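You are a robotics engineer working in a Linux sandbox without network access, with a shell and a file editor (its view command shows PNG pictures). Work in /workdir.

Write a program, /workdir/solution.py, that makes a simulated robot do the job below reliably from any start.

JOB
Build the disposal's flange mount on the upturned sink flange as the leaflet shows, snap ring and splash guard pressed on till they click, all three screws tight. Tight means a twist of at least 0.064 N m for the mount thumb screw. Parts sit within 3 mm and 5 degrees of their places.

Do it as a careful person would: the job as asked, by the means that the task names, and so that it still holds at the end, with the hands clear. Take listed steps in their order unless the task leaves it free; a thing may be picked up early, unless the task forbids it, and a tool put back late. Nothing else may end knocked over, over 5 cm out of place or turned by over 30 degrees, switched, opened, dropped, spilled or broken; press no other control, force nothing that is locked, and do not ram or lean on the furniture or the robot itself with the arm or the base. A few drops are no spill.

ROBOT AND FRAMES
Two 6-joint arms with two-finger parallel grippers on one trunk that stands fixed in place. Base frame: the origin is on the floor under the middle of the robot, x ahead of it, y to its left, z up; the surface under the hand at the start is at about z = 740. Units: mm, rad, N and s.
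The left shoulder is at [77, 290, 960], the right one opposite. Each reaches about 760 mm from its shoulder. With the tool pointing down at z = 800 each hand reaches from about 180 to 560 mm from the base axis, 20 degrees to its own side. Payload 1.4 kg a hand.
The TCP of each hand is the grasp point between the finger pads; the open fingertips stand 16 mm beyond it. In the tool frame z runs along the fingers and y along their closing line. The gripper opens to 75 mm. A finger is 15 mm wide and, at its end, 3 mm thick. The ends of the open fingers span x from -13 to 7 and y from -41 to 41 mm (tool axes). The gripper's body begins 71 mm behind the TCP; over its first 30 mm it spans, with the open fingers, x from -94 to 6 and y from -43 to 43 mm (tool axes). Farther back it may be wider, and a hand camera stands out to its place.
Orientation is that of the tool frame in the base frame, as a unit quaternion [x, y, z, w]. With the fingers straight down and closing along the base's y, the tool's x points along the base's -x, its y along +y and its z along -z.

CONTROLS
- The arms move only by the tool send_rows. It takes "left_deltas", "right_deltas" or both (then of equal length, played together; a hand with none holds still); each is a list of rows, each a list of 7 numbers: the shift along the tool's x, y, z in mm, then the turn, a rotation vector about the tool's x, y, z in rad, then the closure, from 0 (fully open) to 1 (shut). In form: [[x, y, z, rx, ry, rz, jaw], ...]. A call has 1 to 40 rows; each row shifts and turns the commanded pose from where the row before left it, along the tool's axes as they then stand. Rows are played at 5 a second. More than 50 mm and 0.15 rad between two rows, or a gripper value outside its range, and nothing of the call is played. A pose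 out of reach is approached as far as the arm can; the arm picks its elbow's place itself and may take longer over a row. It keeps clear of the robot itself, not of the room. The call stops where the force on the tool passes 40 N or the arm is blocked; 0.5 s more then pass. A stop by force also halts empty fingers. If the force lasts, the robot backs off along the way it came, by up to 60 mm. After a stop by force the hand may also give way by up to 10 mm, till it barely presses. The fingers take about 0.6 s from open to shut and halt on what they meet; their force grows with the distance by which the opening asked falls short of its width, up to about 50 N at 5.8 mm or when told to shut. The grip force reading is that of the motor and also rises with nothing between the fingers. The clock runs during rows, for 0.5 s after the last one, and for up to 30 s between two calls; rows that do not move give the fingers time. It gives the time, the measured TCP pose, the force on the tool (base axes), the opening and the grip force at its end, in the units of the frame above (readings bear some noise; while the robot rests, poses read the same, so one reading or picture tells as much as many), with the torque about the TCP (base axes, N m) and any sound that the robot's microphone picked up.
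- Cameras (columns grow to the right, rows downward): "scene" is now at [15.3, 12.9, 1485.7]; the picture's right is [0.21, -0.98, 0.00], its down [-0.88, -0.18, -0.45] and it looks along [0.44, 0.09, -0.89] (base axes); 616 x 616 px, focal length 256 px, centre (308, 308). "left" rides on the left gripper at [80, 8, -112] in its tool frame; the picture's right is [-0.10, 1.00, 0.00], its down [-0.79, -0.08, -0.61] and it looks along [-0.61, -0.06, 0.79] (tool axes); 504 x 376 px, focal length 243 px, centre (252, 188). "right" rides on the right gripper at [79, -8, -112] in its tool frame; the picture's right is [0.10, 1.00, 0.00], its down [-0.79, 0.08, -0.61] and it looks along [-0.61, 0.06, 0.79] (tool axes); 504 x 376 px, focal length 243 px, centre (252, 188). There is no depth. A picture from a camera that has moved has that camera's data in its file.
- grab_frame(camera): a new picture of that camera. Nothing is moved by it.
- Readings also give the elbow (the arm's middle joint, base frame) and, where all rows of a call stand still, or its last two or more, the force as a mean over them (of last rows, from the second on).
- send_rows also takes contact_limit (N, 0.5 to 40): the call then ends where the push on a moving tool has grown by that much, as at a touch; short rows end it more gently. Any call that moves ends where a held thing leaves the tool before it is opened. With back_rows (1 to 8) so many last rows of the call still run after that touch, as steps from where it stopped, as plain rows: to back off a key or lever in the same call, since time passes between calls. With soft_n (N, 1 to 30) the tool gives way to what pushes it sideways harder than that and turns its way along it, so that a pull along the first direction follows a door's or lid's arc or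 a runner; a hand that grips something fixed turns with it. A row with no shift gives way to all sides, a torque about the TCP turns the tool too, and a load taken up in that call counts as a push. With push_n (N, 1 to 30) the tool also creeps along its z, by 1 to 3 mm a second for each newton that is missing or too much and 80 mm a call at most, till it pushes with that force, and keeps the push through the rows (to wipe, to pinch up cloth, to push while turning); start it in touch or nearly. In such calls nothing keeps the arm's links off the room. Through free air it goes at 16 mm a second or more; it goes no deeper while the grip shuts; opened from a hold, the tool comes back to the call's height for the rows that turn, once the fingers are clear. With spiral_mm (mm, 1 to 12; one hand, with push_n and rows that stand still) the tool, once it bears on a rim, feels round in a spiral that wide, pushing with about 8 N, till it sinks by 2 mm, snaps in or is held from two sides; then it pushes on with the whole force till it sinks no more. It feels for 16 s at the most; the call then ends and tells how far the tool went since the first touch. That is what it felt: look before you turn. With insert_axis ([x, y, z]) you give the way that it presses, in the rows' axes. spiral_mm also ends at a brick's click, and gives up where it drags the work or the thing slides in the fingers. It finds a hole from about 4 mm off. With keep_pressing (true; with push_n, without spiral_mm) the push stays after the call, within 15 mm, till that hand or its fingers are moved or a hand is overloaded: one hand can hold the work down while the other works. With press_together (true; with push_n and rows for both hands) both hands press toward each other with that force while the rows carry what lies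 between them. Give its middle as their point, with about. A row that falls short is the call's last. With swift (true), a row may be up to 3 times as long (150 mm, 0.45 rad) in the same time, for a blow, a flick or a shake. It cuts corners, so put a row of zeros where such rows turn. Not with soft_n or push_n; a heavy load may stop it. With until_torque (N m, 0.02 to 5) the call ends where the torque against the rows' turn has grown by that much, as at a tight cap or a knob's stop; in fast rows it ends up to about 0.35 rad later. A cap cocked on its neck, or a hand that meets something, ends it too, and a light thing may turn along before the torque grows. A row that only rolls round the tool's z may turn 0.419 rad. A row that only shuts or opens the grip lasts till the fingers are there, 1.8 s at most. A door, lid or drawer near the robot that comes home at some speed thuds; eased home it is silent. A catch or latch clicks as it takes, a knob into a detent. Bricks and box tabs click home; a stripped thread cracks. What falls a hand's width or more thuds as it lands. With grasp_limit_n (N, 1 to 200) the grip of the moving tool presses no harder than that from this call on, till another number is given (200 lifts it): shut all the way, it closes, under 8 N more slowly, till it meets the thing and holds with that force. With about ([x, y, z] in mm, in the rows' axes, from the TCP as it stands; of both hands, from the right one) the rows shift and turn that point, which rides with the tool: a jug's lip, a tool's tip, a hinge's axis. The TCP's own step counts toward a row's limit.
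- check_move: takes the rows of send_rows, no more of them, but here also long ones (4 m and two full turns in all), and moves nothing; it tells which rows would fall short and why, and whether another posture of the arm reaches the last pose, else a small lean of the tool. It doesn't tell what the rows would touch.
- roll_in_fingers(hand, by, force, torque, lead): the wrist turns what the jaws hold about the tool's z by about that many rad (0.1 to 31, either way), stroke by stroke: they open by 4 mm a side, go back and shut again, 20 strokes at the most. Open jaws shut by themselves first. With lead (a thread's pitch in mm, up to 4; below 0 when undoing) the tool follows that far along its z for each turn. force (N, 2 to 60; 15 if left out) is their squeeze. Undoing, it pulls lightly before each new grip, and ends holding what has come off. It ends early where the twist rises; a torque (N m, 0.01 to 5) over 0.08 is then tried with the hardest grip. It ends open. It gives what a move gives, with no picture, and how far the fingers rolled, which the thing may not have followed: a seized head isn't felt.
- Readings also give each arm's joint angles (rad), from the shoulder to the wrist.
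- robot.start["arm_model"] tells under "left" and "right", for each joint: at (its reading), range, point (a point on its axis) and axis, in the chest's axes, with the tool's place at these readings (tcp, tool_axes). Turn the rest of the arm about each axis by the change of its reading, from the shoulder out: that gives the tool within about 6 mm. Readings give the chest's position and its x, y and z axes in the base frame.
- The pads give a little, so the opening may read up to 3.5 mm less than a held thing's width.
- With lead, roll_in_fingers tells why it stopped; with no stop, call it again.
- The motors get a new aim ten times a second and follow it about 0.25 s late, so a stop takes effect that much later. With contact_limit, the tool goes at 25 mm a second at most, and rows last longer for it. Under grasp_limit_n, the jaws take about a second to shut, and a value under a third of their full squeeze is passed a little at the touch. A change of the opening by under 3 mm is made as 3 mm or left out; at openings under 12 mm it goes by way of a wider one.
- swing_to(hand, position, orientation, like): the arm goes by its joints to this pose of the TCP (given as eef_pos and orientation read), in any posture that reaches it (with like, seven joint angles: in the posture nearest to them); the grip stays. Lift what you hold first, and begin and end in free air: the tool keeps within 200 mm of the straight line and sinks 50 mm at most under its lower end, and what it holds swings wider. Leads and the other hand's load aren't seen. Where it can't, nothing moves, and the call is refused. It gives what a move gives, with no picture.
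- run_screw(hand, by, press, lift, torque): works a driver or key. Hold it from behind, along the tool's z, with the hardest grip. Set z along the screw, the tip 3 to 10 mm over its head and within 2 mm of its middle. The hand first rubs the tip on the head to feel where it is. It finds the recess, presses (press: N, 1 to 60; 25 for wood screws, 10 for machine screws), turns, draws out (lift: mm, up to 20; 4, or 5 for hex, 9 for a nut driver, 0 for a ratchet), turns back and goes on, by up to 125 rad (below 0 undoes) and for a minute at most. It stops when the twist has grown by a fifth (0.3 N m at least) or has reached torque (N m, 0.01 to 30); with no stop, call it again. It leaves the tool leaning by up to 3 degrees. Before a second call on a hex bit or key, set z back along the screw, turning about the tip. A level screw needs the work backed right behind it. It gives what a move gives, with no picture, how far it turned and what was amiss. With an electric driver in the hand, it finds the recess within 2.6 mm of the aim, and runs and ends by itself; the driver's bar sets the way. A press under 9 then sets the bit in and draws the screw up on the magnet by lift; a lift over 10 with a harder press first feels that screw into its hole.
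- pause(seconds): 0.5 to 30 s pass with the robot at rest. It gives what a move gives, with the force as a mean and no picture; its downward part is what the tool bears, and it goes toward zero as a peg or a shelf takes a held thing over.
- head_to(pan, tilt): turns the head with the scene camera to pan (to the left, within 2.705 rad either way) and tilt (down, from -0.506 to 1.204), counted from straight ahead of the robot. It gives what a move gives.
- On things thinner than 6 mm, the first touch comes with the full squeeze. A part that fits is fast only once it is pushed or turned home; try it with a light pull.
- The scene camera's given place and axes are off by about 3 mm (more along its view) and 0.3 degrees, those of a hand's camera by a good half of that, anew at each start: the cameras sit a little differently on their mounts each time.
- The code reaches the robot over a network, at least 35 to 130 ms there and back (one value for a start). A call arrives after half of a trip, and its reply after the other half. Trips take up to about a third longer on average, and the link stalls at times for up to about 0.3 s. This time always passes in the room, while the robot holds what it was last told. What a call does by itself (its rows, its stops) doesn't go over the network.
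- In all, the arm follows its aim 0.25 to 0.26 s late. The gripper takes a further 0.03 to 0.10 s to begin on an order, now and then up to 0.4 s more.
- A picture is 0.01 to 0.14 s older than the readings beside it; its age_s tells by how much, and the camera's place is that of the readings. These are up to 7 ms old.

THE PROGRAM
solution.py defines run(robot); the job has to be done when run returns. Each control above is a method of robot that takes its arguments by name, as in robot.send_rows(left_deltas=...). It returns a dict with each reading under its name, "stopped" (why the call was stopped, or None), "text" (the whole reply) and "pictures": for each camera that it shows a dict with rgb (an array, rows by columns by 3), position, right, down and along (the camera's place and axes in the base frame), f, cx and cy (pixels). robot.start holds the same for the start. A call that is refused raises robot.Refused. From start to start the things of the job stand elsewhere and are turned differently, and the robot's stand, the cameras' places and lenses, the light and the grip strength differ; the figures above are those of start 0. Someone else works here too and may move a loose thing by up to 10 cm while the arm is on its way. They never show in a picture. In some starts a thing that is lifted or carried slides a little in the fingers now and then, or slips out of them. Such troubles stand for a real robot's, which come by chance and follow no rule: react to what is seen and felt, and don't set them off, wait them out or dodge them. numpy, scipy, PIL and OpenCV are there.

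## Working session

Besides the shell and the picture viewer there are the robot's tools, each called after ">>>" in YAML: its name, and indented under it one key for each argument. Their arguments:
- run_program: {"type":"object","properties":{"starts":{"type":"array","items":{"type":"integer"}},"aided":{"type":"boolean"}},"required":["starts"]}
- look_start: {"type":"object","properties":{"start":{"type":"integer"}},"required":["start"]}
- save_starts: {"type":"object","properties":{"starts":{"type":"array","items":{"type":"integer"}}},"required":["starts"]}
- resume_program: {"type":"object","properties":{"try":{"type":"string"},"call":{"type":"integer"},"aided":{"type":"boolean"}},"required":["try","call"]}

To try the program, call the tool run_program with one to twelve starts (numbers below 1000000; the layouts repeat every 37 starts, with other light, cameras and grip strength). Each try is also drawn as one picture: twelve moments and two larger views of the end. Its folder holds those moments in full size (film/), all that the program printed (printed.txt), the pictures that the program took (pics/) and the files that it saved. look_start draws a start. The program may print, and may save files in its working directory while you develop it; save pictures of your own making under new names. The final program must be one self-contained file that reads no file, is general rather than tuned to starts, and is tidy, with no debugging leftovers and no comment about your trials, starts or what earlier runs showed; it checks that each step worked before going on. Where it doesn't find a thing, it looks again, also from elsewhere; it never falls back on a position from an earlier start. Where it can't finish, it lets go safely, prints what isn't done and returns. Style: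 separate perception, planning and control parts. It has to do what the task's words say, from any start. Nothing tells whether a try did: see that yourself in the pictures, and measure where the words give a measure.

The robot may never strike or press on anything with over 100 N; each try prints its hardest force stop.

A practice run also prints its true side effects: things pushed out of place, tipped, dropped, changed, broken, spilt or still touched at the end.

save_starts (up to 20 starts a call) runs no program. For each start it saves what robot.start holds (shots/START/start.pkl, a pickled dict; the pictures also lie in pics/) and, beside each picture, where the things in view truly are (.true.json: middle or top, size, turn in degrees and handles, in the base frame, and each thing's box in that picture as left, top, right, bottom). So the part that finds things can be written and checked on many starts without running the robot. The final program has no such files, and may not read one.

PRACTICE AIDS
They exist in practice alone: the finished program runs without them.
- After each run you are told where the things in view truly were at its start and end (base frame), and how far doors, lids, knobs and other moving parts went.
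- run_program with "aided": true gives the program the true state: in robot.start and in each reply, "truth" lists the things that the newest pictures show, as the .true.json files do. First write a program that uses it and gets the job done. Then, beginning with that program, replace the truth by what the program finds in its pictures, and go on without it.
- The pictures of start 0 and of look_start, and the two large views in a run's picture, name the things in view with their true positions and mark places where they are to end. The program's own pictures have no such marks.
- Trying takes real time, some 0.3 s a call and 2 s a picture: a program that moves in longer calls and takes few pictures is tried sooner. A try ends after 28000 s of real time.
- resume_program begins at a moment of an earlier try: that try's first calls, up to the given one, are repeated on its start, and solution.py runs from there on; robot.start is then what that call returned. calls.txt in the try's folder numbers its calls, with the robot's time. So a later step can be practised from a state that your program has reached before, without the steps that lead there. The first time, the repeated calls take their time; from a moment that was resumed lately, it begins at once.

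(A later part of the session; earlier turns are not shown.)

```bash
cd /workdir && cat src/n_steps.py
```

```text
# ======================================================================
# The job
# ======================================================================

class Job(Worker):
    """The leaflet's steps. Each can be called again after trouble, and goes on from what is done."""

    def __init__(self, robot):
        super().__init__(robot)
        self.label, self.presses = np.zeros(4), Counter()

    def learn_arm(self, hand):
        if hand.closure < 0.1:
            self.fit_fingers(hand)
        self.label += self.calibrate(hand)
        hand.calibration.agree_with(self.hands[0].calibration)
        self.bench.board = hand.calibration.board
        self.survey(hand, PARTS)
        hand.arm.work_over(self.bench.trays)
        LOG('   span', hand.arm.span)  # dev

    def read_label(self):
        """Turns the board's frame so that it lies as in the leaflet."""
        LOG('label', self.label)  # dev
        self.bench.board = self.bench.board @ turn(z=self.label.argmax() * math.pi / 2)
        LOG('board', fmt(self.bench.board))  # dev

    def bring_board(self):
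        """Pulls the board nearer by its neck, if it lies too far away for the arms."""
        bench = self.bench
        pull = plan_drag(self.arms, bench.board, bench.trays)
        LOG('   pull', pull)  # dev
        if not pull.any() or SPLASH_GUARD in bench.mounted:
            return
        tips = 62 if SNAP in bench.mounted else 59
        holds = ((hand, plan_hold(hand.arm, bench.board, pull, tips, bench.stack()[1:]))
                 for hand in self.nearest_hands(bench.board))
        hand, hold = next((option for option in holds if option[1] is not None), (None, None))
        if hand is None:
            return
        self.make_room_for(hand)
        hand.grip(22)
        hand.travel(shift(0, 0, 35) @ bench.board @ hold)
        self.check_board(hand)
        hand.move(bench.board @ hold, stride=8)
        hand.grip(0)
        LOG('   neck', hand.opening)  # dev
        if not 2 < hand.opening < 8:
            raise Trouble("the flange's neck is not between the fingers")
        start, way = hand.tool, pull / norm(pull)
        for step in range(1, 40):
            force = min(2.0 * step, 12.0) * (way + 0.3 * UP)
            pulled = hand.bear([shift(*way * 5 * max(0, step - 6)) @ start], [force])
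            if not pulled or (hand.tool - start)[:3, 3] @ way > norm(pull) - 4:
                break
        LOG('   pulled', (hand.tool - start)[:3, 3])  # dev
        hand.move(hand.tool)
        bench.board = hand.tool @ inverse(start) @ bench.board
        hand.grip(20)
        hand.rise(45, stride=10)
        self.check_board(hand)

    def fetch(self, part, lug):
        """Picks a part up in such a way that it can be put on; for that it may first be turned where it lies."""
        bench = self.bench
        for may_turn in (True, True, False):
            frame = self.locate(part, 1 if lug is None else 3 - len(bench.screws))
            home = frame if part.lies_ready(frame) or not self.stray else self.stray.home
            goals = [(bench.foot(lug) @ level(0, 0, part.lowest, yaw), cost) for yaw, cost in part.yaws()]
            for hand in self.nearest_hands(frame):
                transfer = Transfer(hand.arm, part, bench.around(frame), bench.stack())
                cost, pinch, grasp, turned = transfer.plan(frame, goals, home if may_turn else None)
                LOG('   plan', hand.side, cost, grasp is not None and fmt(grasp), 'turned', turned is not None and fmt(turned))  # dev
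                if grasp is not None:
                    break
            else:
                bench.forget(part, frame)
                raise Trouble(f"the {part.name} lies where it cannot be taken")
            self.pick(Load(hand, part, pinch, home, lug), frame, grasp)
            if turned is None:
                return
            self.put_down(turned)

    def choose_yaw(self):
        """Chooses how the load is to be turned on the board; a part that is badly held is put back."""
        load, foot = self.load, self.bench.foot(self.load.lug)

        def cost(option):
            tool = load.tool_for(foot @ level(0, 0, load.part.lowest, option[0]))
            return option[1] + load.hand.arm.strain(tool, 14 + load.pinch.widths[1], self.bench.stack(), 0.5) \
                + load.hand.arm.strain(shift(0, 0, 40) @ tool)

        load.yaw, misturned = best = min(load.part.yaws(), key=cost)
        LOG('   goal', best[0] / DEG, cost(best))  # dev
        if cost(best) == math.inf or load.pinch is load.part.spare or (misturned and self.setbacks < 3):
            self.put_back()
            raise Trouble(f"the {load.part.name} cannot be put on as it is held")

    def carry(self):
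        """Brings the load over the neck or its lug, following the board if it has been moved."""
        load, bench = self.load, self.bench
        for back in (0, 60, 120, 0, 0):
            self.choose_yaw()
            before = self.goal(load.part.entry + 30)
            tool = load.tool_for(before)
            if back:
                tool = load.hand.arm.within_reach(tool @ shift(-0.1 * back, 0, -1.5 * back))
                if tool is None:
                    continue
            load.hand.travel(tool, load.carrying_height)
            view = self.see_load()
            if not load.in_sight:
                self.put_back()
                raise Trouble(f"the {load.part.name} has slid too far in the fingers")
            others = self.load_shapes()
            seen = bench.see_board(view, others) and (load.lug is None or bench.see_lugs(view, others))
            if seen and not back and norm(self.goal(0)[:2, 3] - before[:2, 3]) < 15:
                return
        raise Trouble("the sink flange is not in view")

    def has_landed(self):
        """Whether the stray, if it left the fingers over the board, sits in its place."""
        bench, stray = self.bench, self.stray
        if not stray or norm(stray.left_at[:2] - bench.board[:2, 3]) > 100:
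            return False
        return bench.confirm(self.views_round(apply(bench.board, (0, 0, 50))), stray.part, stray.lug, stray.yaw)

    def put_on(self, part):
        """Puts a ring over the neck, the guard into it, or a screw into a free lug of the mounting ring."""
        bench = self.bench
        if not self.load:
            if self.has_landed():
                return
            if not self.stray:
                self.bring_board()
            free = [lug for lug in LUG_ANGLES if lug not in bench.screws]
            self.fetch(part, self.offer_lug(self.feeder(part), free) if part is THUMB_SCREW else None)
        load = self.load
        self.carry()
        self.lower()
        if not bench.confirm([load.hand.look()], part, load.lug, load.yaw):
            raise Trouble(f"the {part.name} does not sit in its place")

    def press(self, hand, push):
        """Presses down with the fingertips, harder and harder, till something snaps; tells whether it did."""
        def at(height, inward):
            return self.bench.board @ shift(0, 0, height) @ push.tool @ shift(inward * push.approach, 0, 0)

        self.make_room_for(hand)
        hand.grip(push.opening)
        hand.travel(at(40, -1))
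        self.check_board(hand)
        for _ in range(3):
            hand.settle(at(19 if push.approach else 6, -1), 0.7)
            self.check_board(hand, close=True)
            if norm((hand.tool - at(0, -1))[:2, 3]) < 1.2:
                break
        if push.approach:
            hand.move(at(7, -1), at(7, 1), stride=3)
        hand.move(at(0, 1), stride=3)
        self.check_board(hand, True)  # dev
        LOG('   tips', apply(inverse(self.bench.board) @ hand.tool, (6.6, 0, 16)))  # dev
        for force in range(6, 35, 2):
            bearing = hand.bear([at(0, 1)], [-force * UP])
            LOG('      press', force, hand.force, 'lead %.0f' % norm((hand.aim - hand.reading)[:3, 3]))  # dev
            snapped = "heard:" in hand.report
            if snapped or not bearing:
                break
        if bearing:
            hand.bear([at(0, 1)] * 3, [-share * force * UP for share in (0.6, 0.3, 0)])
        hand.move(at(7, -1), at(40, -1), stride=8)
        view = self.check_board(hand)  # dev
        self.bench.see_mounted(view, SNAP if push.approach else SPLASH_GUARD)  # dev
        return snapped

    def snap_on(self, part, plan):
        """Puts a part on and presses it home, each time at another of the spots that the plan gives."""
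        bench = self.bench
        self.put_on(part)
        options = [(hand, push) for hand in self.nearest_hands(bench.board)
                   for push in plan(hand.arm, bench.board, yaw_of(bench.mounted[part]))[:3]]
        self.presses[part] += 1
        if not options or not self.press(*options[(self.presses[part] - 1) % len(options)]):
            raise Trouble(f"the {part.name} did not click")
        bench.mounted[part] = shift(0, 0, -2) @ bench.mounted[part]

    def head_of(self, lug):
        """The point on a screw's axis at which the fingertips stand when they grip its head."""
        return apply(self.bench.place_of(THUMB_SCREW, lug), (0, 0, BY_HEAD.tips))

    def see_screw(self, hand, lug, close=True):
        """Notes where a screw stands and how deep it is in its lug."""
        bench, view = self.bench, self.check_board(hand, close)
        bench.see_lugs(view)
        fit = bench.see_mounted(view, THUMB_SCREW, lug)
        if fit.support > 0.5:
            bench.screws[lug] = np.clip((inverse(bench.board) @ fit.frame)[2, 3], SEATED_SCREW, THUMB_SCREW.seat)

    def stroke(self, hand, lug, angles, ring_yaw):
        """Grips a screw's head and turns it clockwise through these angles, or till it stalls; gives how far.

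        The mounting ring turns freely, so the stroke also draws it toward the yaw that it should keep.
        """
        bench, pinch = self.bench, BY_HEAD
        axis = apply(inverse(hand.tool), self.head_of(lug)) * [1, 0, 1]
        hand.grip(0, force=22)
        if not pinch.holds(hand.opening):
            raise Trouble("a thumb screw's head is not between the fingers")
        start, head = hand.tool, apply(hand.tool, axis)
        misturn = np.clip(wrap(bench.ring_yaw - ring_yaw), -6 * DEG, 6 * DEG)
        drift = apply(twist(UP, bench.board[:3, 3], -misturn), head) - head
        drift[2] = -min(angles[-1] / (2 * math.pi), bench.screws[lug] - SEATED_SCREW)
        path = [shift(*drift * angle / angles[-1]) @ twist(UP, head, -angle) @ start for angle in angles]
        opening = hand.opening  # dev
        hand.follow([hand.joints_for(tool) for tool in path], until_torque=0.1)
        stalled, turned = "torque grew" in hand.report, wrap(yaw_of(start @ inverse(hand.tool)) - 2) + 2
        LOG('   stroke h %.1f' % bench.screws[lug], 'axis', axis, 'open', opening, hand.opening, 'turned %.0f' % (turned / DEG), stalled, 'drift', drift, 'end', apply(hand.tool, axis) - head, 'f', hand.force)  # dev
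        before, after = (math.atan2(*apply(inverse(bench.board), point)[1::-1])
                         for point in (self.head_of(lug), apply(hand.tool, axis)))
        bench.ring_yaw += wrap(after - before)
        bench.screws[lug] = max(SEATED_SCREW, bench.screws[lug] - turned / (2 * math.pi))
        hand.grip(pinch.opening)
        return turned, stalled

    def tighten(self, lug):
        """Turns a screw stroke by stroke till it stalls twice running."""
        bench = self.bench
        hand = self.nearest_hands(bench.foot(lug))[0]
        self.offer_lug(hand, [lug])
        lean, yaws = plan_stroke(hand.arm, self.head_of(lug), bench.stack(lug))
        LOG('   strokes', hand.side, lean, len(yaws))  # dev
        if len(yaws) < 6:
            raise Trouble("a thumb screw cannot be reached")

        def at(yaw):
            return over_head(self.head_of(lug), yaw, lean)

        self.make_room_for(hand)
        hand.grip(BY_HEAD.opening)
        hand.travel(shift(0, 0, 30) @ at(yaws[0]), TABLE + 135)
        self.see_screw(hand, lug, close=False)
        hand.settle(at(yaws[0]), 0.8, run_up=18, tries=3)
        fix, stalls, ring_yaw = np.zeros(3), 0, bench.ring_yaw
        for _ in range(round(700 / len(yaws))):
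            self.see_screw(hand, lug)
            miss = apply(inverse(at(yaws[0])) @ hand.tool, TIP) - TIP
            LOG('   before stroke miss', miss, 'fix', fix)  # dev
            if np.any(np.abs(miss) > [2.2, 3.5, 2.2]):
                hand.settle(at(yaws[0]), 1.0, run_up=18, tries=3)
            turned, stalled = self.stroke(hand, lug, yaws[0] - np.array(yaws[1:]), ring_yaw)
            stalls = stalls + 1 if stalled and (not stalls or turned < 0.9) else 0
            if stalls == 2:
                hand.rise(30, stride=10)
                self.see_screw(hand, lug)
                if bench.screws[lug] > SEATED_SCREW + 3.5:
                    raise Trouble("a thumb screw is stuck before its seat")
                bench.screws[lug] = SEATED_SCREW
                return
            back = [yaw for yaw in yaws[::2] if yaws[0] - yaw < turned - 0.05][::-1] or yaws[:1]
            hand.follow([hand.joints_for(shift(*fix) @ at(yaw)) for yaw in back], swift=True)
            fix -= 0.7 * (hand.tool - at(yaws[0]))[:3, 3] * (len(back) > 5)
        raise Trouble("a thumb screw does not get tight")

    def push_ring(self, hand, grasp, goal):
        """Sets the open jaws round a screw's head and leads it on till the mounting ring has this yaw."""
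        bench = self.bench

        def at(yaw):
            return bench.board @ turn(z=yaw) @ grasp

        self.make_room_for(hand)
        hand.grip(CAGE)
        hand.travel(shift(0, 0, 30) @ at(bench.ring_yaw), TABLE + 135)
        bench.see_lugs(self.check_board(hand))
        hand.settle(at(bench.ring_yaw), 1.0, run_up=18, tries=3)
        way, play = np.sign(wrap(goal - bench.ring_yaw)), (CAGE / 2 - 9.7) / LUG_RING
        lead = play + 3 * DEG
        for _ in range(6):
            here = yaw_of(inverse(bench.board) @ hand.tool @ inverse(grasp))
            angle = wrap(goal + way * lead - here)
            hand.move(*map(at, np.linspace(here, here + angle, 2 + int(abs(angle) / 0.1))[1:]), stride=4)
            fingers = apply(inverse(bench.board) @ hand.tool, TIP)[:2] @ [1, 1j] / (apply(grasp, TIP)[:2] @ [1, 1j])
            bench.ring_yaw = np.angle(fingers) - way * play
            bench.see_lugs(self.check_board(hand, close=True))
            short = way * wrap(goal - bench.ring_yaw)
            LOG('   pushed: short %.1f lead %.1f fingers %.1f' % (short / DEG, lead / DEG, np.angle(fingers) / DEG), hand.force)  # dev
            if short < 1.2 * DEG:
                break
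            lead += min(0.8 * short, 8 * DEG)
        hand.move(at(bench.ring_yaw), stride=4)
        hand.rise(30, stride=10)
        bench.see_lugs(self.check_board(hand))

    def turn_ring(self, angle, tolerance):
        """Turns the mounting ring, which stays free on the neck, by its screws."""
        bench, goal = self.bench, self.bench.ring_yaw + angle
        for _ in range(7):
            angle = wrap(goal - bench.ring_yaw)
            LOG('   ring to go %.1f' % (angle / DEG))  # dev
            if abs(angle) < tolerance:
                return
            plan = plan_push(self.arms, bench.board @ turn(z=bench.ring_yaw), bench.screws, angle)
            if plan is None:
                break
            arm, grasp, angle = plan
            self.push_ring(self.hands[self.arms.index(arm)], grasp, bench.ring_yaw + angle)
        raise Trouble("the mounting ring does not turn")

    def offer_lug(self, hand, lugs):
        """Chooses one of these lugs, and turns it toward the hand if it is too far away."""
        bench = self.bench
        lug, angle = plan_lug(hand.arm, bench.board @ turn(z=bench.ring_yaw), lugs, bool(bench.screws))
        LOG('   lug', lug / DEG, 'turn', angle / DEG)  # dev
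        self.turn_ring(angle, 9 * DEG)
        return lug

    def align_lugs(self):
        """Turns the mounting ring to how the leaflet shows it."""
        self.turn_ring(-wrap(self.bench.ring_yaw, 120 * DEG), 2.2 * DEG)

    def steps(self):
        steps = [("look round with the left hand", lambda: self.learn_arm(self.hands[0])),
                 ("look round with the right hand", lambda: self.learn_arm(self.hands[1])),
                 ("find the front of the board", self.read_label)]
        steps += [(f"put on the {part.name}", lambda part=part: self.put_on(part)) for part in PARTS[:3]]
        steps += [("press on the snap ring", lambda: self.snap_on(SNAP, plan_ring_pushes))]
        for rank in (1, 2, 3):
            steps += [(f"put in screw {rank}", lambda: self.put_on(THUMB_SCREW)),
                      (f"tighten screw {rank}", lambda: self.tighten(list(self.bench.screws)[-1]))]
        return steps + [("set the mounting ring straight", self.align_lugs),
                        ("press on the splash guard", lambda: self.snap_on(SPLASH_GUARD, plan_guard_pushes))]

    def regroup(self):
        """After a setback: frees the hands, and looks for the board again or, every other time, puts the load back."""
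        self.recover()
        if self.load and self.setbacks % 2 == 0:
            self.put_back()
        if not self.load and self.bench.board is not None:
            self.find_flange(self.nearest_hands(self.bench.board)[0])

    def attempt(self, step, tries=8):
        self.setbacks, self.stray = 0, None
        while True:
            try:
                if self.setbacks:
                    self.regroup()
                return step()
            except Trouble:
                LOG('TROUBLE', sys.exc_info()[1], traceback.extract_tb(sys.exc_info()[2])[-2].name)  # dev
                self.setbacks += 1
                if self.setbacks == tries:
                    raise

    def finish(self):
        """Lets go of any load and takes both hands away."""
        for action in (self.recover, lambda: self.load and self.put_back(), *(hand.park for hand in self.hands)):
            try:
                action()
            except Trouble as trouble:
                print("While clearing away:", trouble)


def run(robot):
    robot = Spy(robot)  # dev
    if RESUME: job = RESTORE(robot, RESUME)  # dev
    else:  # dev
        job = Job(robot)  # dev
    # final: job = Job(robot)
    steps = job.steps()
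    for index, (name, step) in enumerate(steps):
        if index < getattr(job, 'index', 0) or index >= STOP: continue  # dev
        job.index = index; CHECKPOINT(job, name)  # dev
        try:
            job.attempt(step)
        except Trouble as trouble:
            print(f"Stopped: {trouble}. Not done:", "; ".join(name for name, _ in steps[index:]))
            break
    job.finish()
    LOG('END t=%.0f' % robot.clock)  # dev
```

```bash
cd /workdir && cat src/h_plan.py
```

```text
# ======================================================================
# Planning: grasps, viewpoints and paths
# ======================================================================

TIP = np.array([4.6, 0, 16.0])
PASSING = 900.0
CAGE = 30.0
ROUND = range(0, 360, 15)


def attitude(yaw, lean):
    """The tool pointing down, its camera side turned by yaw from the robot and its wrist leaning to that side."""
    return turn(z=yaw) @ DOWN @ turn(y=-lean)


def tips_at(point, yaw, lean, x=TIP[0]):
    return shift(*point) @ attitude(yaw, lean) @ shift(-x, 0, -TIP[2])


def viewpoint(point, yaw, lean, distance):
    """A tool pose from which the hand's camera sees a point just short of the fingertips."""
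    facing = attitude(yaw, lean)
    place = point - apply(facing, [80 - distance * math.sin(20 * DEG), 0, distance * math.cos(20 * DEG) - 112])
    return pose(facing, (*place[:2], max(place[2], TABLE + 135)))


def hand_points(opening):
    """Points on the outline of the fingers, the gripper's body and the camera, in the tool frame."""
    points = [(104, y, -108) for y in (-15, 15)]
    points += [(x, y, -71) for x in (7, -27, -60, -94) for y in (-67, -33, 0, 33, 67)]
    for z, thickness in ((16, 2), (12, 2.5), (8, 3.2), (0, 4.7), (-10, 6.6), (-20, 10), (-32, 15), (-45, 20)):
        back = min(2.6, 0.95 * z - 14)
        points += [(x, sign * (opening / 2 + y), z) for sign in (-1, 1)
                   for x, y in ((6.6, 0), (6.6, thickness), (back / 2 + 3.3, thickness / 2), (back, 1))]
    return np.array(points, float)


@dataclass
class Pinch:
    """A way to hold a ring's wall or tab, or at radius 0 a screw's head, with the fingertips at a height on the part.

    The jaws close along the radius, or edgewise, across it.
    """

    radius: float
    azimuths: Sequence[int]
    tips: float
    opening: float
    widths: tuple
    edgewise: bool = False

    def grasps(self, lean):
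        """The tool's poses on the part."""
        return [turn(z=azimuth * DEG) @ tips_at((self.radius, 0, self.tips), yaw * DEG, lean, 1 + 8 * max(0.0, lean))
                for azimuth in self.azimuths for yaw in ((0, 180) if self.edgewise else (-90, 90))]

    def holds(self, opening):
        return self.widths[0] <= opening <= self.widths[1]


@dataclass(eq=False)
class Part:
    """A loose part. Heights are those of its underside over the table.

    It lies about so high and tilted by so much. On the board it starts on at its entry, is let go at its
    lowest, and comes to rest at its seat. The spare pinch only serves to turn it where it lies.
    """

    name: str
    shape: Shape
    weight: float
    lying: float
    sway: float
    entry: float
    lowest: float
    seat: float
    pinches: Sequence[Pinch]
    spare: Optional[Pinch] = None

    @property
    def resting_shape(self):
        return SCREW_IN_SLEEVE if self.shape is SCREW else self.shape

    def lies_ready(self, frame):
        """Whether this is a pose in which it may lie on the table."""
        return frame[2, 3] < TABLE + self.lying + 10 and tilt_of(frame) < 10 * DEG

    def leeway(self, spread, keys=False):
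        turning = keys and self.shape in (GASKET, MOUNTING_RING)
        return [spread, spread, 6, self.sway, self.sway, 0.06 if turning else 0.001]

    def yaws(self):
        """The yaws that it may have on the board, each with a cost if it is not as the leaflet shows."""
        step = 360 // self.shape.folds if self.shape.folds else ROUND.step
        return [(yaw * DEG, 0 if yaw % step == 0 else 10 + abs(wrap(yaw, step)) / 100) for yaw in ROUND]


BETWEEN_LUGS = [lug + gap for lug in (90, 210, 330) for gap in (30, 45, 60, 75, 90)]
BY_HEAD = Pinch(0, ROUND[:12], 39.5, 34, (15, 23))
FIBER_GASKET = Part("fiber gasket", GASKET, 0.3, 11, 0.08, 74, 35, 34,
                    [Pinch(74.3, [0], 5, 22, (0.7, 6)), Pinch(74.3, [0], 4, 32, (12, 20), edgewise=True)],
                    Pinch(51, ROUND[3:-2], -0.5, 34, (13, 21)))
BACKUP = Part("backup ring", BACKUP_RING, 1.6, 4, 0.03, 74, 39, 37, [Pinch(66.6, ROUND, 2.8, 22, (0.7, 6))])
MOUNTING = Part("mounting ring", MOUNTING_RING, 2.1, 4, 0.03, 74, 69, 40, [Pinch(46.6, BETWEEN_LUGS, 7, 26, (4, 11))])
SNAP = Part("snap ring", SNAP_RING, 0.2, 10, 0.12, 74, 69, 58,
            [Pinch(46.6, [0], 7, 22, (0.7, 6)), Pinch(46.6, [0], 6, 30, (10, 18), edgewise=True)],
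            Pinch(44.8, ROUND[3:-2], -0.5, 22, (1.5, 7)))
THUMB_SCREW = Part("thumb screw", SCREW, 0.3, 7, 0.02, 56, 47, 47.5, [Pinch(0, ROUND[:12], 36, 34, (15, 23))])
SPLASH_GUARD = Part("splash guard", GUARD, 0.5, 4, 0.03, 74, 68, 68, [Pinch(35.6, ROUND, 13.5, 22, (1.5, 8))])
PARTS = FIBER_GASKET, BACKUP, MOUNTING, SNAP, THUMB_SCREW, SPLASH_GUARD


class Arm:
    """Tells how well one arm can take a pose.

    Cupboards may hang beside the work, so wrist and elbow keep within a span about as wide as the trays lie.
    """

    def __init__(self, kinematics, calibration):
        self.kinematics, self.calibration, self.body = kinematics, calibration, Shape()
        self.span, self.clearance = 345.0, 9.0
        self.body.solid(-1, 9000, 0, CHEST_TOP, (CHEST_FRONT - 9000, 0))
        self.body.solid(-1, 60, 0, 1060, kinematics.base[:2])

    def work_over(self, trays):
        if len(trays):
            self.span = max(self.span, np.percentile(trays[:, 1] * np.sign(self.kinematics.base[1]), 99) + 20)

    def heading(self, point):
        return math.atan2(*(point[:2] - self.kinematics.base[:2])[::-1])

    def distance(self, point):
        return norm(point[:2] - self.kinematics.base[:2])

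    @staticmethod
    def is_blind(tool):
        """Whether the robot's chest hides the fingertips from the hand's camera."""
        tip, eye = apply(tool, [TIP, (80, 0, -112)])
        return tip[2] < CHEST_TOP < eye[2] and np.interp(CHEST_TOP, [tip[2], eye[2]], [tip[0], eye[0]]) < CHEST_FRONT

    def body_gap(self, joints, points):
        """How near points that ride with the tool come to the robot's body."""
        return self.body.gap(apply(self.kinematics.forward(joints)[0], points))

    def strain(self, tool, opening=0.0, obstacles=(), room=3.0):
        """0 for an easy pose, up to about 2 near the arm's limits, and infinite for one that it cannot take."""
        joints = self.calibration.joints_for(tool, passes=2)
        margin, points = self.kinematics.margin(joints), hand_points(opening)
        if margin < 0.06:
            return math.inf
        reading, (_, _, elbow, *_), _ = self.kinematics.forward(joints)
        outside = max(abs(apply(tool, self.kinematics.wrist)[1]), abs(elbow[1]) + 40) - self.span
        body = self.body.gap(apply(reading, points)) - self.clearance
        gap = min((shape.gap(apply(inverse(frame) @ tool, points)) for shape, frame in obstacles), default=99)
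        if outside > 40 or body < 0 or gap < room:
            return math.inf
        costs = 1.2 - 3 * margin, 2 - body / 8, 0.6 - 0.1 * (gap - room), outside / 15, 4 * self.is_blind(tool)
        return sum(max(0.0, cost) for cost in costs)

    def within_reach(self, tool):
        """The pose, or else the nearest one toward the middle of the arm's range; None if there is none."""
        heading = self.heading(tool[:3, 3])
        easy = self.kinematics.base[:2] + 330 * np.array([math.cos(heading), math.sin(heading)])
        way = np.array([max(easy[0], 350), np.clip(easy[1], -220, 220)]) - tool[:2, 3]
        poses = (shift(*share * way, 0) @ tool for share in np.linspace(0, 1, 2 + int(norm(way) / 15)))
        return next((frame for frame in poses if self.strain(frame, 30) < 1.1), None)


class Transfer:
    """Plans how one arm takes a part from where it lies to one of its goals, which are given with their costs."""

    LEANS = (0, 0), (10, 0.1), (20, 0.5), (-10, 0.8), (27, 1.2), (35, 2.5)

    def __init__(self, arm, part, around_start, around_goal):
        self.arm, self.part, self.known = arm, part, {}
        self.around_start, self.around_goal = around_start + [(TABLE_TOP, np.eye(4))], around_goal

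    def _strain(self, tool, lift, opening, obstacles):
        key = (lift, opening, *np.round(tool[:3].ravel() * 100).astype(int))
            self.known[key] = self.arm.strain(tool, opening, obstacles)
            if self.known[key] < math.inf:
                self.known[key] += self.arm.strain(shift(0, 0, lift) @ tool, opening)

    def _taking(self, tool, pinch):
        return self._strain(tool, 60, pinch.opening, self.around_start)

    def _giving(self, tool, pinch):
        return self._strain(shift(0, 0, 3) @ tool, 40, 14 + pinch.widths[1], self.around_goal)

    def _easiest(self, pinches, start, goals, letting_go):
        """The least cost, with its pinch and grasp."""
        best = math.inf, None, None
        for (lean, lean_cost), pinch in itertools.product(self.LEANS, pinches):
            effort = lean_cost + pinch.edgewise + 2.5 * (pinch is self.part.spare)
            for grasp in pinch.grasps(lean * DEG) if effort < best[0] else ():
                taking = effort + self._taking(start @ grasp, pinch)
                for goal, goal_cost in goals:
                    if taking + goal_cost < best[0]:
                        cost = taking + goal_cost + letting_go(goal @ grasp, pinch)
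                        best = min(best, (cost, pinch, grasp), key=lambda option: option[0])
        return best

    def plan(self, start, goals, home=None):
        """The cost, the pinch and the grasp; and how to lay the part down at its home first, if that is easier."""
        part = self.part
        best = *self._easiest(part.pinches, start, goals, self._giving), None
        for angle in ROUND if home is not None and part.spare else ():
            turned = home @ turn(z=angle * DEG)
            onward = 2 + abs(wrap(angle, 360)) / 1000 + self._easiest(part.pinches, turned, goals[:1], self._giving)[0]
            if onward < best[0]:
                first = self._easiest([*part.pinches, part.spare], start, [(turned, onward)], self._taking)
                best = min(best, (*first, turned), key=lambda option: option[0])
        return best


def plan_drag(arms, board, trays):
    """The pull toward the robot after which both arms work best on the board.

    The board keeps off the trays, and comes hardly nearer than they lie, so that it stays on the table.
    """
    def covered(frame):
        local = apply(inverse(frame), np.c_[trays, np.full(len(trays), TABLE)])
        return (np.abs(local[:, :2]).max(1) < 108).sum()

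    def cost(pull):
        near, far = sorted(arm.distance(board[:3, 3] + pull) for arm in arms)
        return max(0, near - 440) + 0.7 * max(0, far - 510) + 0.1 * norm(pull) + 12 * pull.any()

    front = apply(board, [(x, y, 0) for x in (-100, 100) for y in (-100, 100)])[:, 0].min()
    room = min(board[0, 3] - 380, front - np.percentile(trays[:, 0], 1) + 30) if len(trays) else 0
    pulls = [np.zeros(3)]
    for angle in np.arange(-30, 31, 10) * DEG:
        for length in range(20, 111, 5):
            pull = -length * np.array([math.cos(angle), math.sin(angle), 0])
            if -pull[0] > room or covered(shift(*pull) @ board) > covered(board) + 3:
                break
            pulls.append(pull)
    return min(pulls, key=cost)


def plan_hold(arm, board, pull, tips, obstacles):
    """The pinch of the neck's wall, relative to the board, by which the arm can best pull the board; or None."""
    ahead = (math.atan2(pull[1], pull[0]) - yaw_of(board)) / DEG

    def cost(option):
        tool = board @ option[0]
        return option[1] * DEG + arm.strain(tool, 22, obstacles) + arm.strain(shift(0, 0, 40) @ tool) \
            + arm.strain(shift(*pull) @ tool, 22)

    best = min(((grasp, abs(side) + lean) for side in range(-60, 61, 15) for lean in (0, 10, 20)
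                for grasp in Pinch(40.5, [ahead + side], tips, 22, (2, 8)).grasps(lean * DEG)), key=cost)
    return best[0] if cost(best) < math.inf else None


@dataclass
class Push:
    """The tool's pose on the board as it presses a part home, and how far aside of that it comes down."""

    tool: np.ndarray
    opening: float
    approach: float = 0.0


def plan_ring_pushes(arm, board, ear):
    """Pushes on the snap ring, the best first, with the open fingertips astride the neck and off the ring's ear."""
    def straddle(azimuth):
        return turn(z=azimuth) @ tips_at((19, 0, SNAP.seat + 1), 0, 0, 6.6)

    def cost(azimuth):
        tool = board @ straddle(azimuth)
        if min(abs(wrap(azimuth + side * 61 * DEG - ear)) for side in (-1, 1)) < 24 * DEG:
            return math.inf
        return arm.strain(tool, 75) + arm.strain(shift(0, 0, 50) @ tool, 75) + arm.distance(tool[:3, 3]) / 100

    options, chosen = sorted((cost(azimuth), azimuth) for azimuth in np.array(ROUND) * DEG), []
    for value, azimuth in options:
        if value < math.inf and all(abs(wrap(azimuth - other)) > 40 * DEG for other in chosen):
            chosen.append(azimuth)
    return [Push(straddle(azimuth), 75, 1.8) for azimuth in chosen]


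def plan_guard_pushes(arm, board, _yaw):
    """Pushes on the guard's rim with both fingertips."""
    ahead = arm.heading(board[:3, 3]) - yaw_of(board)
    return [Push(min((tips_at((0, 0, SPLASH_GUARD.seat + 21), ahead + yaw, lean * DEG) for lean in (0, 10, 20)),
                     key=lambda tool: arm.strain(shift(0, 0, 21) @ board @ tool, 69)), 69)
            for yaw in (0, 0.8, -0.8)]


def over_head(head, yaw, lean):
    """The tool's pose that has a screw's head between the fingertips."""
    return tips_at(head, yaw, lean, 8 * lean)


def plan_stroke(arm, head, obstacles):
    """The tool's lean, and its yaws over the longest clockwise turn that it can give a screw's head."""
    best = 0, []
    for lean in (0, 8 * DEG, 14 * DEG):
        run = []
        for yaw in arm.heading(head) + np.arange(104, -105, -8) * DEG:
            tool = over_head(head, yaw, lean)
            fits = arm.strain(tool, 34, obstacles) + arm.strain(shift(0, 0, 30) @ tool) < math.inf
            run = run + [yaw] if fits else []
            best = max(best, (lean, run), key=lambda option: len(option[1]))
        if len(best[1]) >= 20:
            break
    return best


def plan_lug(arm, ring, lugs, may_turn):
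    """The one of these lugs on which the arm can best work, and by how much to turn the mounting ring for that."""
    def cost(option):
        lug, angle = option
        distance = arm.distance(apply(ring @ turn(z=lug + angle), (LUG_RING, 0, 0)))
        return max(0, distance - 440) + distance / 50 + 12 * bool(angle) + abs(angle) / DEG / 6

    return min(itertools.product(lugs, np.arange(-120, 121, 10) * DEG if may_turn else [0.0]), key=cost)


def plan_push(arms, ring, screws, angle):
    """How open jaws can lead a screw's head round the neck.

    Gives the arm, the tool's pose on the mounting ring, and as much of the angle as it can go; or None.
    """
    def cost(option):
        arm, grasp, awkward = option
        tools = [ring @ turn(z=way) @ grasp for way in (0, angle / 2, angle + math.copysign(12 * DEG, angle))]
        return awkward + sum(arm.strain(tool, CAGE) + arm.strain(shift(0, 0, 30) @ tool)
                             + arm.distance(tool[:3, 3]) / 300 for tool in tools)

    options = [(arm, turn(z=lug) @ over_head((LUG_RING, 0, height + BY_HEAD.tips), side + skew, lean),
                abs(skew) + 2 * lean)
               for arm in arms for lug, height in screws.items() for side in (0, math.pi)
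               for skew in (0, -20 * DEG, 20 * DEG) for lean in (0, 14 * DEG)]
    for most in (70 * DEG, 35 * DEG, 15 * DEG):
        angle = float(np.clip(angle, -most, most))
        best = min(options, key=cost)
        if cost(best) < math.inf:
            return best[0], best[1], angle
    return None
```

```bash
cd /workdir && cat src/b_shapes.py src/k_hand.py
```

```text
# ======================================================================
# Perception: what the things look like
# ======================================================================

# How an edge differs from its outside, in brightness, warmth and greenness.
ANY, BRIGHT, DARK = (0, 0, 0), (1, 0, 0), (-1, 0, 0)
WARM, COOL, RED, BLACK = (0, 1, 0), (0, -1, 0), (0, 0.6, -0.8), (-0.8, 0, -0.6)
# An edge counts always, where its wall faces the camera, or where it faces away.
ALWAYS, FRONT, BACK = 0, 1, -1


class Shape:
    """Points on a thing's edges, and the solid rings that may hide them.

    Key edges belong to the marks that tell how the thing is turned; folds counts the turns that look alike.
    A picture shows the thing if it bears out more than the share of its edges that is given as proof.
    """

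    def __init__(self, folds=0, proof=0.55):
        self.rows, self.posts, self.solids, self.tabs = np.zeros((0, 14)), [], [], []
        self.folds, self.proof, self.mark, self.skin = folds, proof, None, None

    def _add(self, points, tangents, normals, look, side, key):
        tail = np.tile([*look, side, key], (len(points), 1))
        self.rows = np.vstack([self.rows, np.hstack([points, tangents, normals, tail])])

    def circle(self, radius, z, look, side=ALWAYS, centre=(0, 0), hole=False, key=False, density=2):
        count = max(12, int(round(radius)) * density)
        angle = np.arange(count) * 2 * math.pi / count
        out = np.c_[np.cos(angle), np.sin(angle), 0 * angle]
        self._add(radius * out + [*centre, z], np.cross(UP, out), -out if hole else out, look, side, key)

    def line(self, start, end, normal, look, side=ALWAYS, count=5, key=False):
        start, end = np.array(start, float), np.array(end, float)
        share = (np.arange(count)[:, None] + 1) / (count + 1)
        ones = np.ones((count, 1))
        self._add(start + share * (end - start), ones * (end - start) / norm(end - start),
                  ones * normal, look, side, key)

    def square(self, half, z, look, side, count=20):
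        for out in (-1, 1):
            self.line((out * half, -half, z), (out * half, half, z), (out, 0, 0), look, side, count)
            self.line((-half, out * half, z), (half, out * half, z), (0, out, 0), look, side, count)

    def wall(self, radius, bottom, top, look, **options):
        """The outline of a round wall: its foot in front and its top behind."""
        self.circle(radius, bottom, look, FRONT, **options)
        self.circle(radius, top, look, BACK, **options)

    def post(self, radius, bottom, top, look, centre=(0, 0), count=5, key=False):
        """An upright cylinder, whose side edges depend on the viewpoint."""
        self.posts.append((np.array(centre, float), radius, bottom, top, look, count, key))

    def solid(self, inner, outer, bottom, top, centre=(0, 0)):
        self.solids.append((np.array(centre, float), inner, outer, bottom, top))

    def colour(self, radius, z, low, high):
        """A circle on the thing's face, and the bounds of the brightness, warmth and greenness there."""
        angle = np.arange(36) * 10 * DEG
        self.skin = np.c_[radius * np.cos(angle), radius * np.sin(angle), z + 0 * angle], low, high

    def hides(self, points, eye, slack=0.3, count=None):
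        hidden, ray = np.zeros(len(points), bool), eye - points
        rise = np.where(np.abs(ray[:, 2]) < 1e-6, 1e-6, ray[:, 2])
        for centre, inner, outer, bottom, top in self.solids[:count]:
            a, b = (bottom + slack - points[:, 2]) / rise, (top - slack - points[:, 2]) / rise
            enter, leave = np.maximum(np.minimum(a, b), 0), np.minimum(np.maximum(a, b), 1)
            start, run = points[:, :2] - centre, ray[:, :2]
            closest = np.clip(-(start * run).sum(1) / ((run * run).sum(1) + 1e-9), enter, leave)
            near, first, last = (np.hypot(*(start + run * t[:, None]).T) for t in (closest, enter, leave))
            hidden |= (leave > enter) & (near < outer - slack) & (np.maximum(first, last) > inner + slack)
        return hidden

    def gap(self, points):
        """The least distance of these points from the thing."""
        least = math.inf
        for centre, inner, outer, bottom, top in self.solids + self.tabs:
            radius, z = np.hypot(*(points[:, :2] - centre).T), points[:, 2]
            least = min(least, np.hypot(radius - radius.clip(inner, outer), z - z.clip(bottom, top)).min())
        return least

    def edges(self, eye):
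        """The rows of the edge points that can be seen from eye."""
        sides = Shape()
        for centre, radius, bottom, top, look, count, key in self.posts:
            towards = eye[:2] - centre
            if norm(towards) > 3 * radius:
                for sign in (-1, 1):
                    angle = math.atan2(towards[1], towards[0]) + sign * math.acos(radius / norm(towards))
                    out = np.array([math.cos(angle), math.sin(angle)])
                    foot = centre + radius * out
                    sides.line((*foot, bottom), (*foot, top), (*out, 0), look, count=count, key=key)
        rows = np.vstack([self.rows, sides.rows])
        facing = ((eye - rows[:, :3]) * rows[:, 6:9]).sum(1)
        return rows[(rows[:, 12] * facing >= 0) & ~self.hides(rows[:, :3], eye)]


NECK_RADIUS, NECK_BORE, NECK_TOP = 42.0, 38.75, 74.0
LUG_RING, LUG_TOP = 56.7, 16.0
LUG_ANGLES = np.array([90, 210, 330]) * DEG
SCREW_LENGTH, HEAD_FOOT, SEATED_SCREW = 50.5, 42.0, 41.5
GREY = (0.42, -0.1, -0.04), (1.0, 0.13, 0.09)


def board_shape():
    shape = Shape(folds=4)
    shape.square(100, 30, WARM, BACK)
    shape.square(99.9, -0.4, WARM, FRONT, count=10)
    shape.square(82.1, 32.4, COOL, BACK)
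    shape.square(81.85, 31.2, COOL, FRONT)
    shape.circle(NECK_BORE, NECK_TOP - 0.8, BRIGHT, hole=True, key=True)
    shape.solid(NECK_BORE, NECK_RADIUS, 30, NECK_TOP - 0.8)
    shape.solid(-1, 100, 0, 30)
    return shape


def tabbed_ring_shape(ring, tab, look, mark_look, colours):
    """A flat ring with an upright tab on its x axis."""
    (inner, outer, thickness), (tab_inner, tab_outer, half_width, height) = ring, tab
    shape, middle = Shape(folds=1), (tab_inner + tab_outer) / 2
    shape.wall(outer, 0, thickness, look)
    shape.wall(inner, 0, thickness, look, hole=True)
    shape.solid(inner, outer, 0, thickness)
    section = [(middle, z) for z in np.arange(4, height - 0.5, 1.0)]
    for sign in (-1, 1):
        y, out = sign * half_width, (0, sign, 0)
        shape.line((middle, y, thickness), (middle, y, height), out, look, count=4, key=True)
        if tab_inner > outer:
            shape.line((outer, y, 0), (tab_outer, y, 0), out, look, FRONT, key=True)
            shape.line((outer, y, thickness), (tab_inner, y, thickness), out, look, BACK, key=True)
            section += [(r, 1.5) for r in np.linspace(outer + 3, middle, 5)]
    shape.line((tab_outer, -half_width, height), (tab_outer, half_width, height), (1, 0, 0), look, BACK, key=True)
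    shape.line((tab_inner, -half_width, height), (tab_inner, half_width, height), (-1, 0, 0), look, BACK, key=True)
    shape.tabs.append((np.array([middle, 0]), -1, half_width, 0, height))
    shape.mark = np.array(section), 0.0, half_width / middle, mark_look
    shape.colour((inner + outer) / 2, thickness, *colours)
    return shape


def backup_ring_shape():
    shape = Shape()
    shape.circle(68.4, 12.3, ANY)
    shape.circle(64.8, 12.3, ANY, FRONT, hole=True)
    shape.circle(64.8, 2.5, ANY, FRONT, hole=True)
    shape.wall(43.15, 1.1, 2.4, ANY, hole=True)
    shape.solid(43.15, 68.4, 0, 2.4)
    shape.solid(64.8, 68.4, 0, 12.3)
    shape.colour(50, 2.5, *GREY)
    return shape


def add_screw(shape, centre, tip, key=False, density=2):
    """Adds a screw's head, shank and collar to a shape."""
    collar, foot, top = tip + 17.6, tip + HEAD_FOOT, tip + SCREW_LENGTH
    shape.circle(9.85, top - 0.5, ANY, centre=centre, key=key, density=density)
    shape.circle(9.85, foot - 0.6, ANY, FRONT, centre, key=key)
    shape.post(9.75, foot, top, ANY, centre, 3, key)
    shape.post(2.85, collar, foot, ANY, centre, 7, key)
    shape.circle(5.1, collar, ANY, centre=centre, key=key, density=density)
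    shape.solid(-1, 9.7, foot, top, centre)
    shape.solid(-1, 2.8, tip, top, centre)
    shape.solid(-1, 5, collar - 2, collar, centre)


def mounting_ring_shape(screws=()):
    """The ring with any screws in it, each given by its lug's angle and its tip's height over the underside."""
    shape, top = Shape(folds=3), LUG_TOP - 0.7
    centres = LUG_RING * np.c_[np.cos(LUG_ANGLES), np.sin(LUG_ANGLES)]
    shape.wall(50.3, 0.3, top, WARM)
    shape.circle(50.4, top + 0.2, BRIGHT, FRONT)
    shape.wall(42.6, 1, top, WARM, hole=True)
    shape.circle(42.5, top - 0.8, BRIGHT, FRONT, hole=True)
    shape.solid(42.6, 50.3, 0, top)
    for centre in centres:
        shape.wall(6.8, 0.5, top, WARM, centre=centre, key=True)
        shape.circle(6.85, top, BRIGHT, FRONT, centre, key=True)
        shape.wall(3.35, top - 1.1, top - 0.1, BRIGHT, centre=centre, hole=True, key=True)
        shape.post(6.7, 0, top, WARM, centre, count=3, key=True)
        shape.solid(4.2, 6.8, 0, top, centre)
    places = shape.rows[:, :2]
    off_wall = np.linalg.norm(places, axis=1) > 51.1
    off_lugs = np.linalg.norm(places[:, None] - centres, axis=2).min(1) > 7.5
    shape.rows = shape.rows[np.where(shape.rows[:, 13] > 0, off_wall, off_lugs)]
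    for lug, tip in screws:
        add_screw(shape, LUG_RING * np.array([math.cos(lug), math.sin(lug)]), tip, key=True)
    section = [(r, z) for r in (53, 55, 58, 60) for z in (top, 10, 5)]
    shape.mark = np.array(section), LUG_ANGLES[0], 6 / LUG_RING, WARM
    shape.colour(46.5, top, (0.4, 0.07, 0.025), (1.0, 0.4, 0.15))
    return shape


def guard_shape():
    shape = Shape(folds=8)
    shape.wall(42.5, 8, 11.2, BLACK)
    shape.circle(38.2, 21, BLACK, BACK)
    shape.circle(38.2, 21, BRIGHT, FRONT)
    shape.circle(33, 21, BRIGHT, FRONT, hole=True)
    shape.circle(33, 3.5, DARK, FRONT, hole=True)
    shape.wall(5.4, 0, 3.5, ANY, hole=True)
    shape.solid(33, 38.2, 0, 21)
    shape.solid(33, 42.5, 8, 11.2)
    shape.solid(5.4, 33, 0, 3.5)
    shape.colour(20, 3.5, (0.15, -0.1, -0.07), (0.54, 0.14, 0.04))
    return shape


def screw_shape(sleeve=False):
    shape = Shape(proof=0.69)
    add_screw(shape, (0, 0), 0, density=2 if sleeve else 6)
    if sleeve:
        shape.post(7.2, -2.3, 16, BLACK)
        shape.wall(7.2, -2.3, 16, BLACK)
    else:
        shape.post(2.9, 0, 15, ANY, count=6)
        shape.circle(2.7, 0, BRIGHT, FRONT)
    shape.colour(5, SCREW_LENGTH, *GREY)
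    return shape


BOARD, BACKUP_RING, MOUNTING_RING, GUARD = board_shape(), backup_ring_shape(), mounting_ring_shape(), guard_shape()
GASKET = tabbed_ring_shape((42.9, 60.0, 2.4), (72.6, 75.8, 8.1, 16), WARM, RED,
                           ((0.45, 0.17, -0.2), (1.0, 0.5, -0.05)))
SNAP_RING = tabbed_ring_shape((42.55, 46.8, 2.8), (45, 48.3, 7.2, 14.5), BLACK, BLACK,
                              ((0.15, -0.13, -0.07), (0.85, 0.12, 0.12)))
SCREW, SCREW_IN_SLEEVE = screw_shape(), screw_shape(sleeve=True)
TABLE_TOP = Shape()
TABLE_TOP.solid(-1, 9000, 0, TABLE - 2)


def finger_shape(opening):
    shape = Shape()
    for sign in (-1, 1):
        def at(x, y, z):
            return x, sign * (opening / 2 + y), z
        shape.line(at(6.6, 2.08, 14), at(6.4, 6.21, -8), (0, sign, 0), DARK, count=12)
        shape.line(at(6.6, 7.34, -14), at(6.6, 20.35, -45), (0, sign, 0), DARK, count=12)
        shape.line(at(-16.3, -0.28, 0), at(-44, 1.67, -30), (0, -sign, 0), DARK, count=12)
        shape.line(at(4.6, 0.3, 16.4), at(4.6, 2.2, 16.4), (0.8, 0, 0.6), DARK, count=3)
    return shape


# ======================================================================
# Control: one hand
# ======================================================================

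class Trouble(Exception):
    """A step did not work."""


class OutOfReach(Trouble):
    """The arm cannot take a pose."""


class Hand:
    """Moves one tool to true poses, allowing for the arm's errors, friction and give."""

    LAG = np.array([4.5, 11, 9, 6, 8, 7]) / 1000
    STIFFNESS = np.array([80, 80, 80, 10, 10, 10]) * 1000

    def __init__(self, robot, side):
        self.robot, self.side, self.sign = robot, side, 1 if side == "left" else -1
        self.kinematics = Kinematics(robot.start["arm_model"][side], np.array(robot.start["chest position"]))
        self._read(robot.start)
        self.aim, self.closure, self.report = self.reading, 1 - min(self.opening, 75) / 75, ""
        self.way, self.sag, self.load = np.zeros(6), np.zeros(6), None
        picture = robot.start["pictures"][side]
        axes = Rotation.from_matrix(np.c_[picture["right"], picture["down"], picture["along"]]).as_matrix()
        self.calibration = Calibration(self.kinematics, inverse(self.reading) @ pose(axes, picture["position"]))
        self.arm = Arm(self.kinematics, self.calibration)

    def _read(self, reply):
        self.reading = pose(Rotation.from_quat(reply[self.side + "_orientation"]).as_matrix(),
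                            reply[self.side + "_eef_pos"])
        self.opening = reply[self.side + "_gripper_width"]
        self.force = np.array(reply[self.side + "_contact_force"])
        self.posture = [float(angle) for angle in reply[self.side + "_joint angles"]]
        self.joints = self.kinematics.solve(self.reading)
        if self.joints is None:
            self.joints = np.array(self.posture)[self.kinematics.moving]

    @property
    def tool(self):
        return self.calibration.tool(self.joints, self.way)

    def look(self):
        """A picture, taken once the arm has stopped swaying."""
        for _ in range(6):
            before = self.reading
            self._read(self.robot.pause(seconds=0.5))
            if norm(offset(self.reading, before)[:3]) < 0.5:
                break
            LOG('      sway', offset(self.reading, before)[:3])  # dev
        picture = self.robot.grab_frame(camera=self.side)["pictures"][self.side]
        view = View(picture, self.calibration.camera(self.tool), self.side, self.opening)
        KEEP(self, view)  # dev
        return view

    def joints_for(self, target, way=None):
        joints = self.calibration.joints_for(target, self.way if way is None else way)
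        if self.kinematics.margin(joints) < 0:
            raise OutOfReach(f"the {self.side} hand cannot reach {target[:3, 3].round()}")
        return joints

    def send(self, aims, rest=0, **options):
        """Plays rows through these aims, which are poses as the motors read them; tells whether all were played."""
        rows, last, pace = [], self.aim, 2.5 if options.get("swift") else 1
        for aim in aims:
            start, change = last, offset(aim, last)
            parts = math.ceil(max(1e-6, norm(change[:3]) / 45, norm(change[3:]) / 0.148) / pace)
            for part in range(1, parts + 1):
                point = nudged(start, change * part / parts)
                step, last = inverse(last) @ point, point
                rows.append([*map(float, step[:3, 3]), *map(float, rotation_vector(step)), float(self.closure)])
        rows += [[0, 0, 0, 0, 0, 0, float(self.closure)]] * rest
        self.report = ""
        for first in range(0, len(rows), 40):
            try:
                reply = self.robot.send_rows(**{self.side + "_deltas": rows[first:first + 40]}, **options)
            except self.robot.Refused as refusal:
                raise Trouble(f"a move of the {self.side} hand was refused") from refusal
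            self._read(reply)
            self.report += reply["text"]
            if reply["stopped"] or "out of reach" in reply["text"]:
                self.aim, self.sag = self.reading, np.zeros(6)
                self.renew_aim()
                return False
        self.aim = last
        return True

    def renew_aim(self):
        """Gives the arm its aim anew, as a stop of either hand resets the aims of both."""
        try:
            self._read(self.robot.swing_to(hand=self.side, position=self.aim[:3, 3].tolist(), like=self.posture,
                                           orientation=Rotation.from_matrix(self.aim[:3, :3]).as_quat().tolist()))
        except self.robot.Refused:
            pass

    def _give(self, joints, force, point):
        """How far the soft joints give when the tool exerts a force at a point."""
        tool, points, axes = self.kinematics.forward(joints)
        return np.cross(axes, apply(tool, point) - points) @ force / self.STIFFNESS

    def _aim_for(self, joints):
        lift = self._give(joints, self.load.part.weight * UP, self.load.held[:3, 3]) if self.load else 0
        return self.kinematics.forward(joints + self.LAG * self.way + self.sag + lift)[0]

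    def _insist(self, played):
        if played:
            return
        if "out of reach" in self.report:
            self.arm.clearance += 4
            raise OutOfReach(f"the {self.side} hand fell short")
        raise Trouble(f"the {self.side} hand was stopped")

    def follow(self, path, rest=1, **options):
        """Moves through joint angles, each motor leading by what its friction takes."""
        aims, farthest = [], self.joints
        for joints in path:
            change = joints - farthest
            moving = (change * self.way > 0) | (np.abs(change) > 0.002)
            self.way, farthest = np.where(moving, np.sign(change), self.way), np.where(moving, joints, farthest)
            aims.append(self._aim_for(joints))
        return self.send(aims, rest, **options)

    def move(self, *targets, stride=25.0):
        """Goes straight from pose to pose."""
        path = []
        for start, target in zip((self.tool, *targets), targets):
            change = offset(target, start)
            count = max(1, math.ceil(norm(change[:3]) / stride), math.ceil(norm(change[3:]) * 250 / stride))
            path += [self.joints_for(nudged(start, change * k / count)) for k in range(1, count + 1)]
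        self._insist(self.follow(path))

    def rise(self, height, stride=25.0):
        """Goes up by a height, and toward the robot as far as the arm's length makes it."""
        above = shift(0, 0, height) @ self.tool
        if self.kinematics.margin(self.calibration.joints_for(above, self.way)) < 0.02:
            above = self.arm.within_reach(above)
        if above is None:
            raise OutOfReach(f"the {self.side} hand cannot rise")
        self.move(above, stride=stride)

    def lift_to(self, height):
        if self.tool[2, 3] < height - 5:
            self.rise(height - self.tool[2, 3])

    def swing(self, target, stride=25.0):
        """Goes to a pose by the joints, never sinking under the lower end, and bowing out round the robot's body."""
        start, goal, first = self.joints, self.joints_for(target), self.tool
        count = max(1, math.ceil(norm(target[:3, 3] - first[:3, 3]) / stride),
                    math.ceil(np.abs(goal - start).max() * 250 / stride))
        outline = np.vstack([hand_points(self.opening), *([self.load.outline] if self.load else [])])
        room = min(22, self.arm.body_gap(start, outline), self.arm.body_gap(goal, outline)) - 2

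        def waypoint(share, bow):
            joints = start + (goal - start) * share
            frame = shift(bow * math.sin(math.pi * share), 0, 0) @ self.calibration.tool(joints)
            frame[2, 3] = max(frame[2, 3], min(first[2, 3], target[2, 3]))
            moved = self.calibration.joints_for(frame)
            return moved if self.kinematics.margin(moved) > 0 else joints

        for bow in range(0, 101, 20):
            path = [waypoint(k / count, bow) for k in range(1, count)]
            if all(self.arm.body_gap(joints, outline) > room for joints in path):
                break
        if bow: LOG('      bow', bow)  # dev
        self._insist(self.follow(path + [goal]))

    def travel(self, target, height=PASSING):
        """Goes up to a clear height, across, and down to a pose."""
        self.lift_to(height)
        above = shift(0, 0, max(0.0, height - target[2, 3])) @ target
        if self.kinematics.margin(self.calibration.joints_for(above, self.way)) < 0.02:
            above = self.arm.within_reach(above)
        if above is None:
            raise OutOfReach(f"the {self.side} hand cannot reach {target[:3, 3].round()}")
        self.swing(above)
        if not np.allclose(above, target):
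            self.move(target)

    def settle(self, target, tolerance=0.5, run_up=15.0, tries=5, point=(0, 0, 0)):
        """Comes down on a pose again and again, till the given point of the tool stops on its mark."""
        change = self.joints_for(target) - self.joints_for(shift(0, 0, run_up) @ target)
        way = np.where(np.abs(change) > 0.004, np.sign(change), [1, 1, -1, -1, 1, 1])
        goal = self.joints_for(target, way)
        start = goal - way * np.maximum(np.abs(change), [0.012, 0.025, 0.025, 0.02, 0.02, 0.02])
        for attempt in range(tries):
            lifted = shift(0, 0, max(0.0, target[2, 3] + run_up / 2 - self.tool[2, 3])) @ self.tool
            self._insist(self.follow([self.joints_for(lifted), start - 0.004 * way]))
            self.way = way
            self._insist(self.send([self._aim_for(start + (goal - start) * k / 3) for k in range(4)], 1))
            self.sag = self.sag + (goal - self.joints) / min(3.0, attempt + 1.3)
            self.sag /= max(1.0, np.abs(self.sag).max() / 0.025)
            miss = apply(self.tool, point) - apply(target, point)
            LOG('      settle', attempt, 'miss', miss, 'f', self.force, 'sag', self.sag * 1000)  # dev
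            if norm(miss[:2]) < tolerance and abs(miss[2]) < 2 * tolerance:
                return

    def bear(self, targets, forces, rest=1):
        """Leans on poses with forces, by aiming as far beyond them as the soft joints give."""
        path = [self.joints_for(target) for target in targets]
        return self.send([self.kinematics.forward(joints + self._give(joints, force, TIP))[0]
                          for joints, force in zip(path, forces)], rest)

    def grip(self, opening, force=200):
        self.closure, self.sag = 1 - opening / 75, np.zeros(6)
        self.send([], 1, grasp_limit_n=force)

    def park(self):
        home = pose(DOWN, (290, self.sign * 330, 960))
        if norm(self.tool[:3, 3] - home[:3, 3]) > 40:
            self.travel(home)
```

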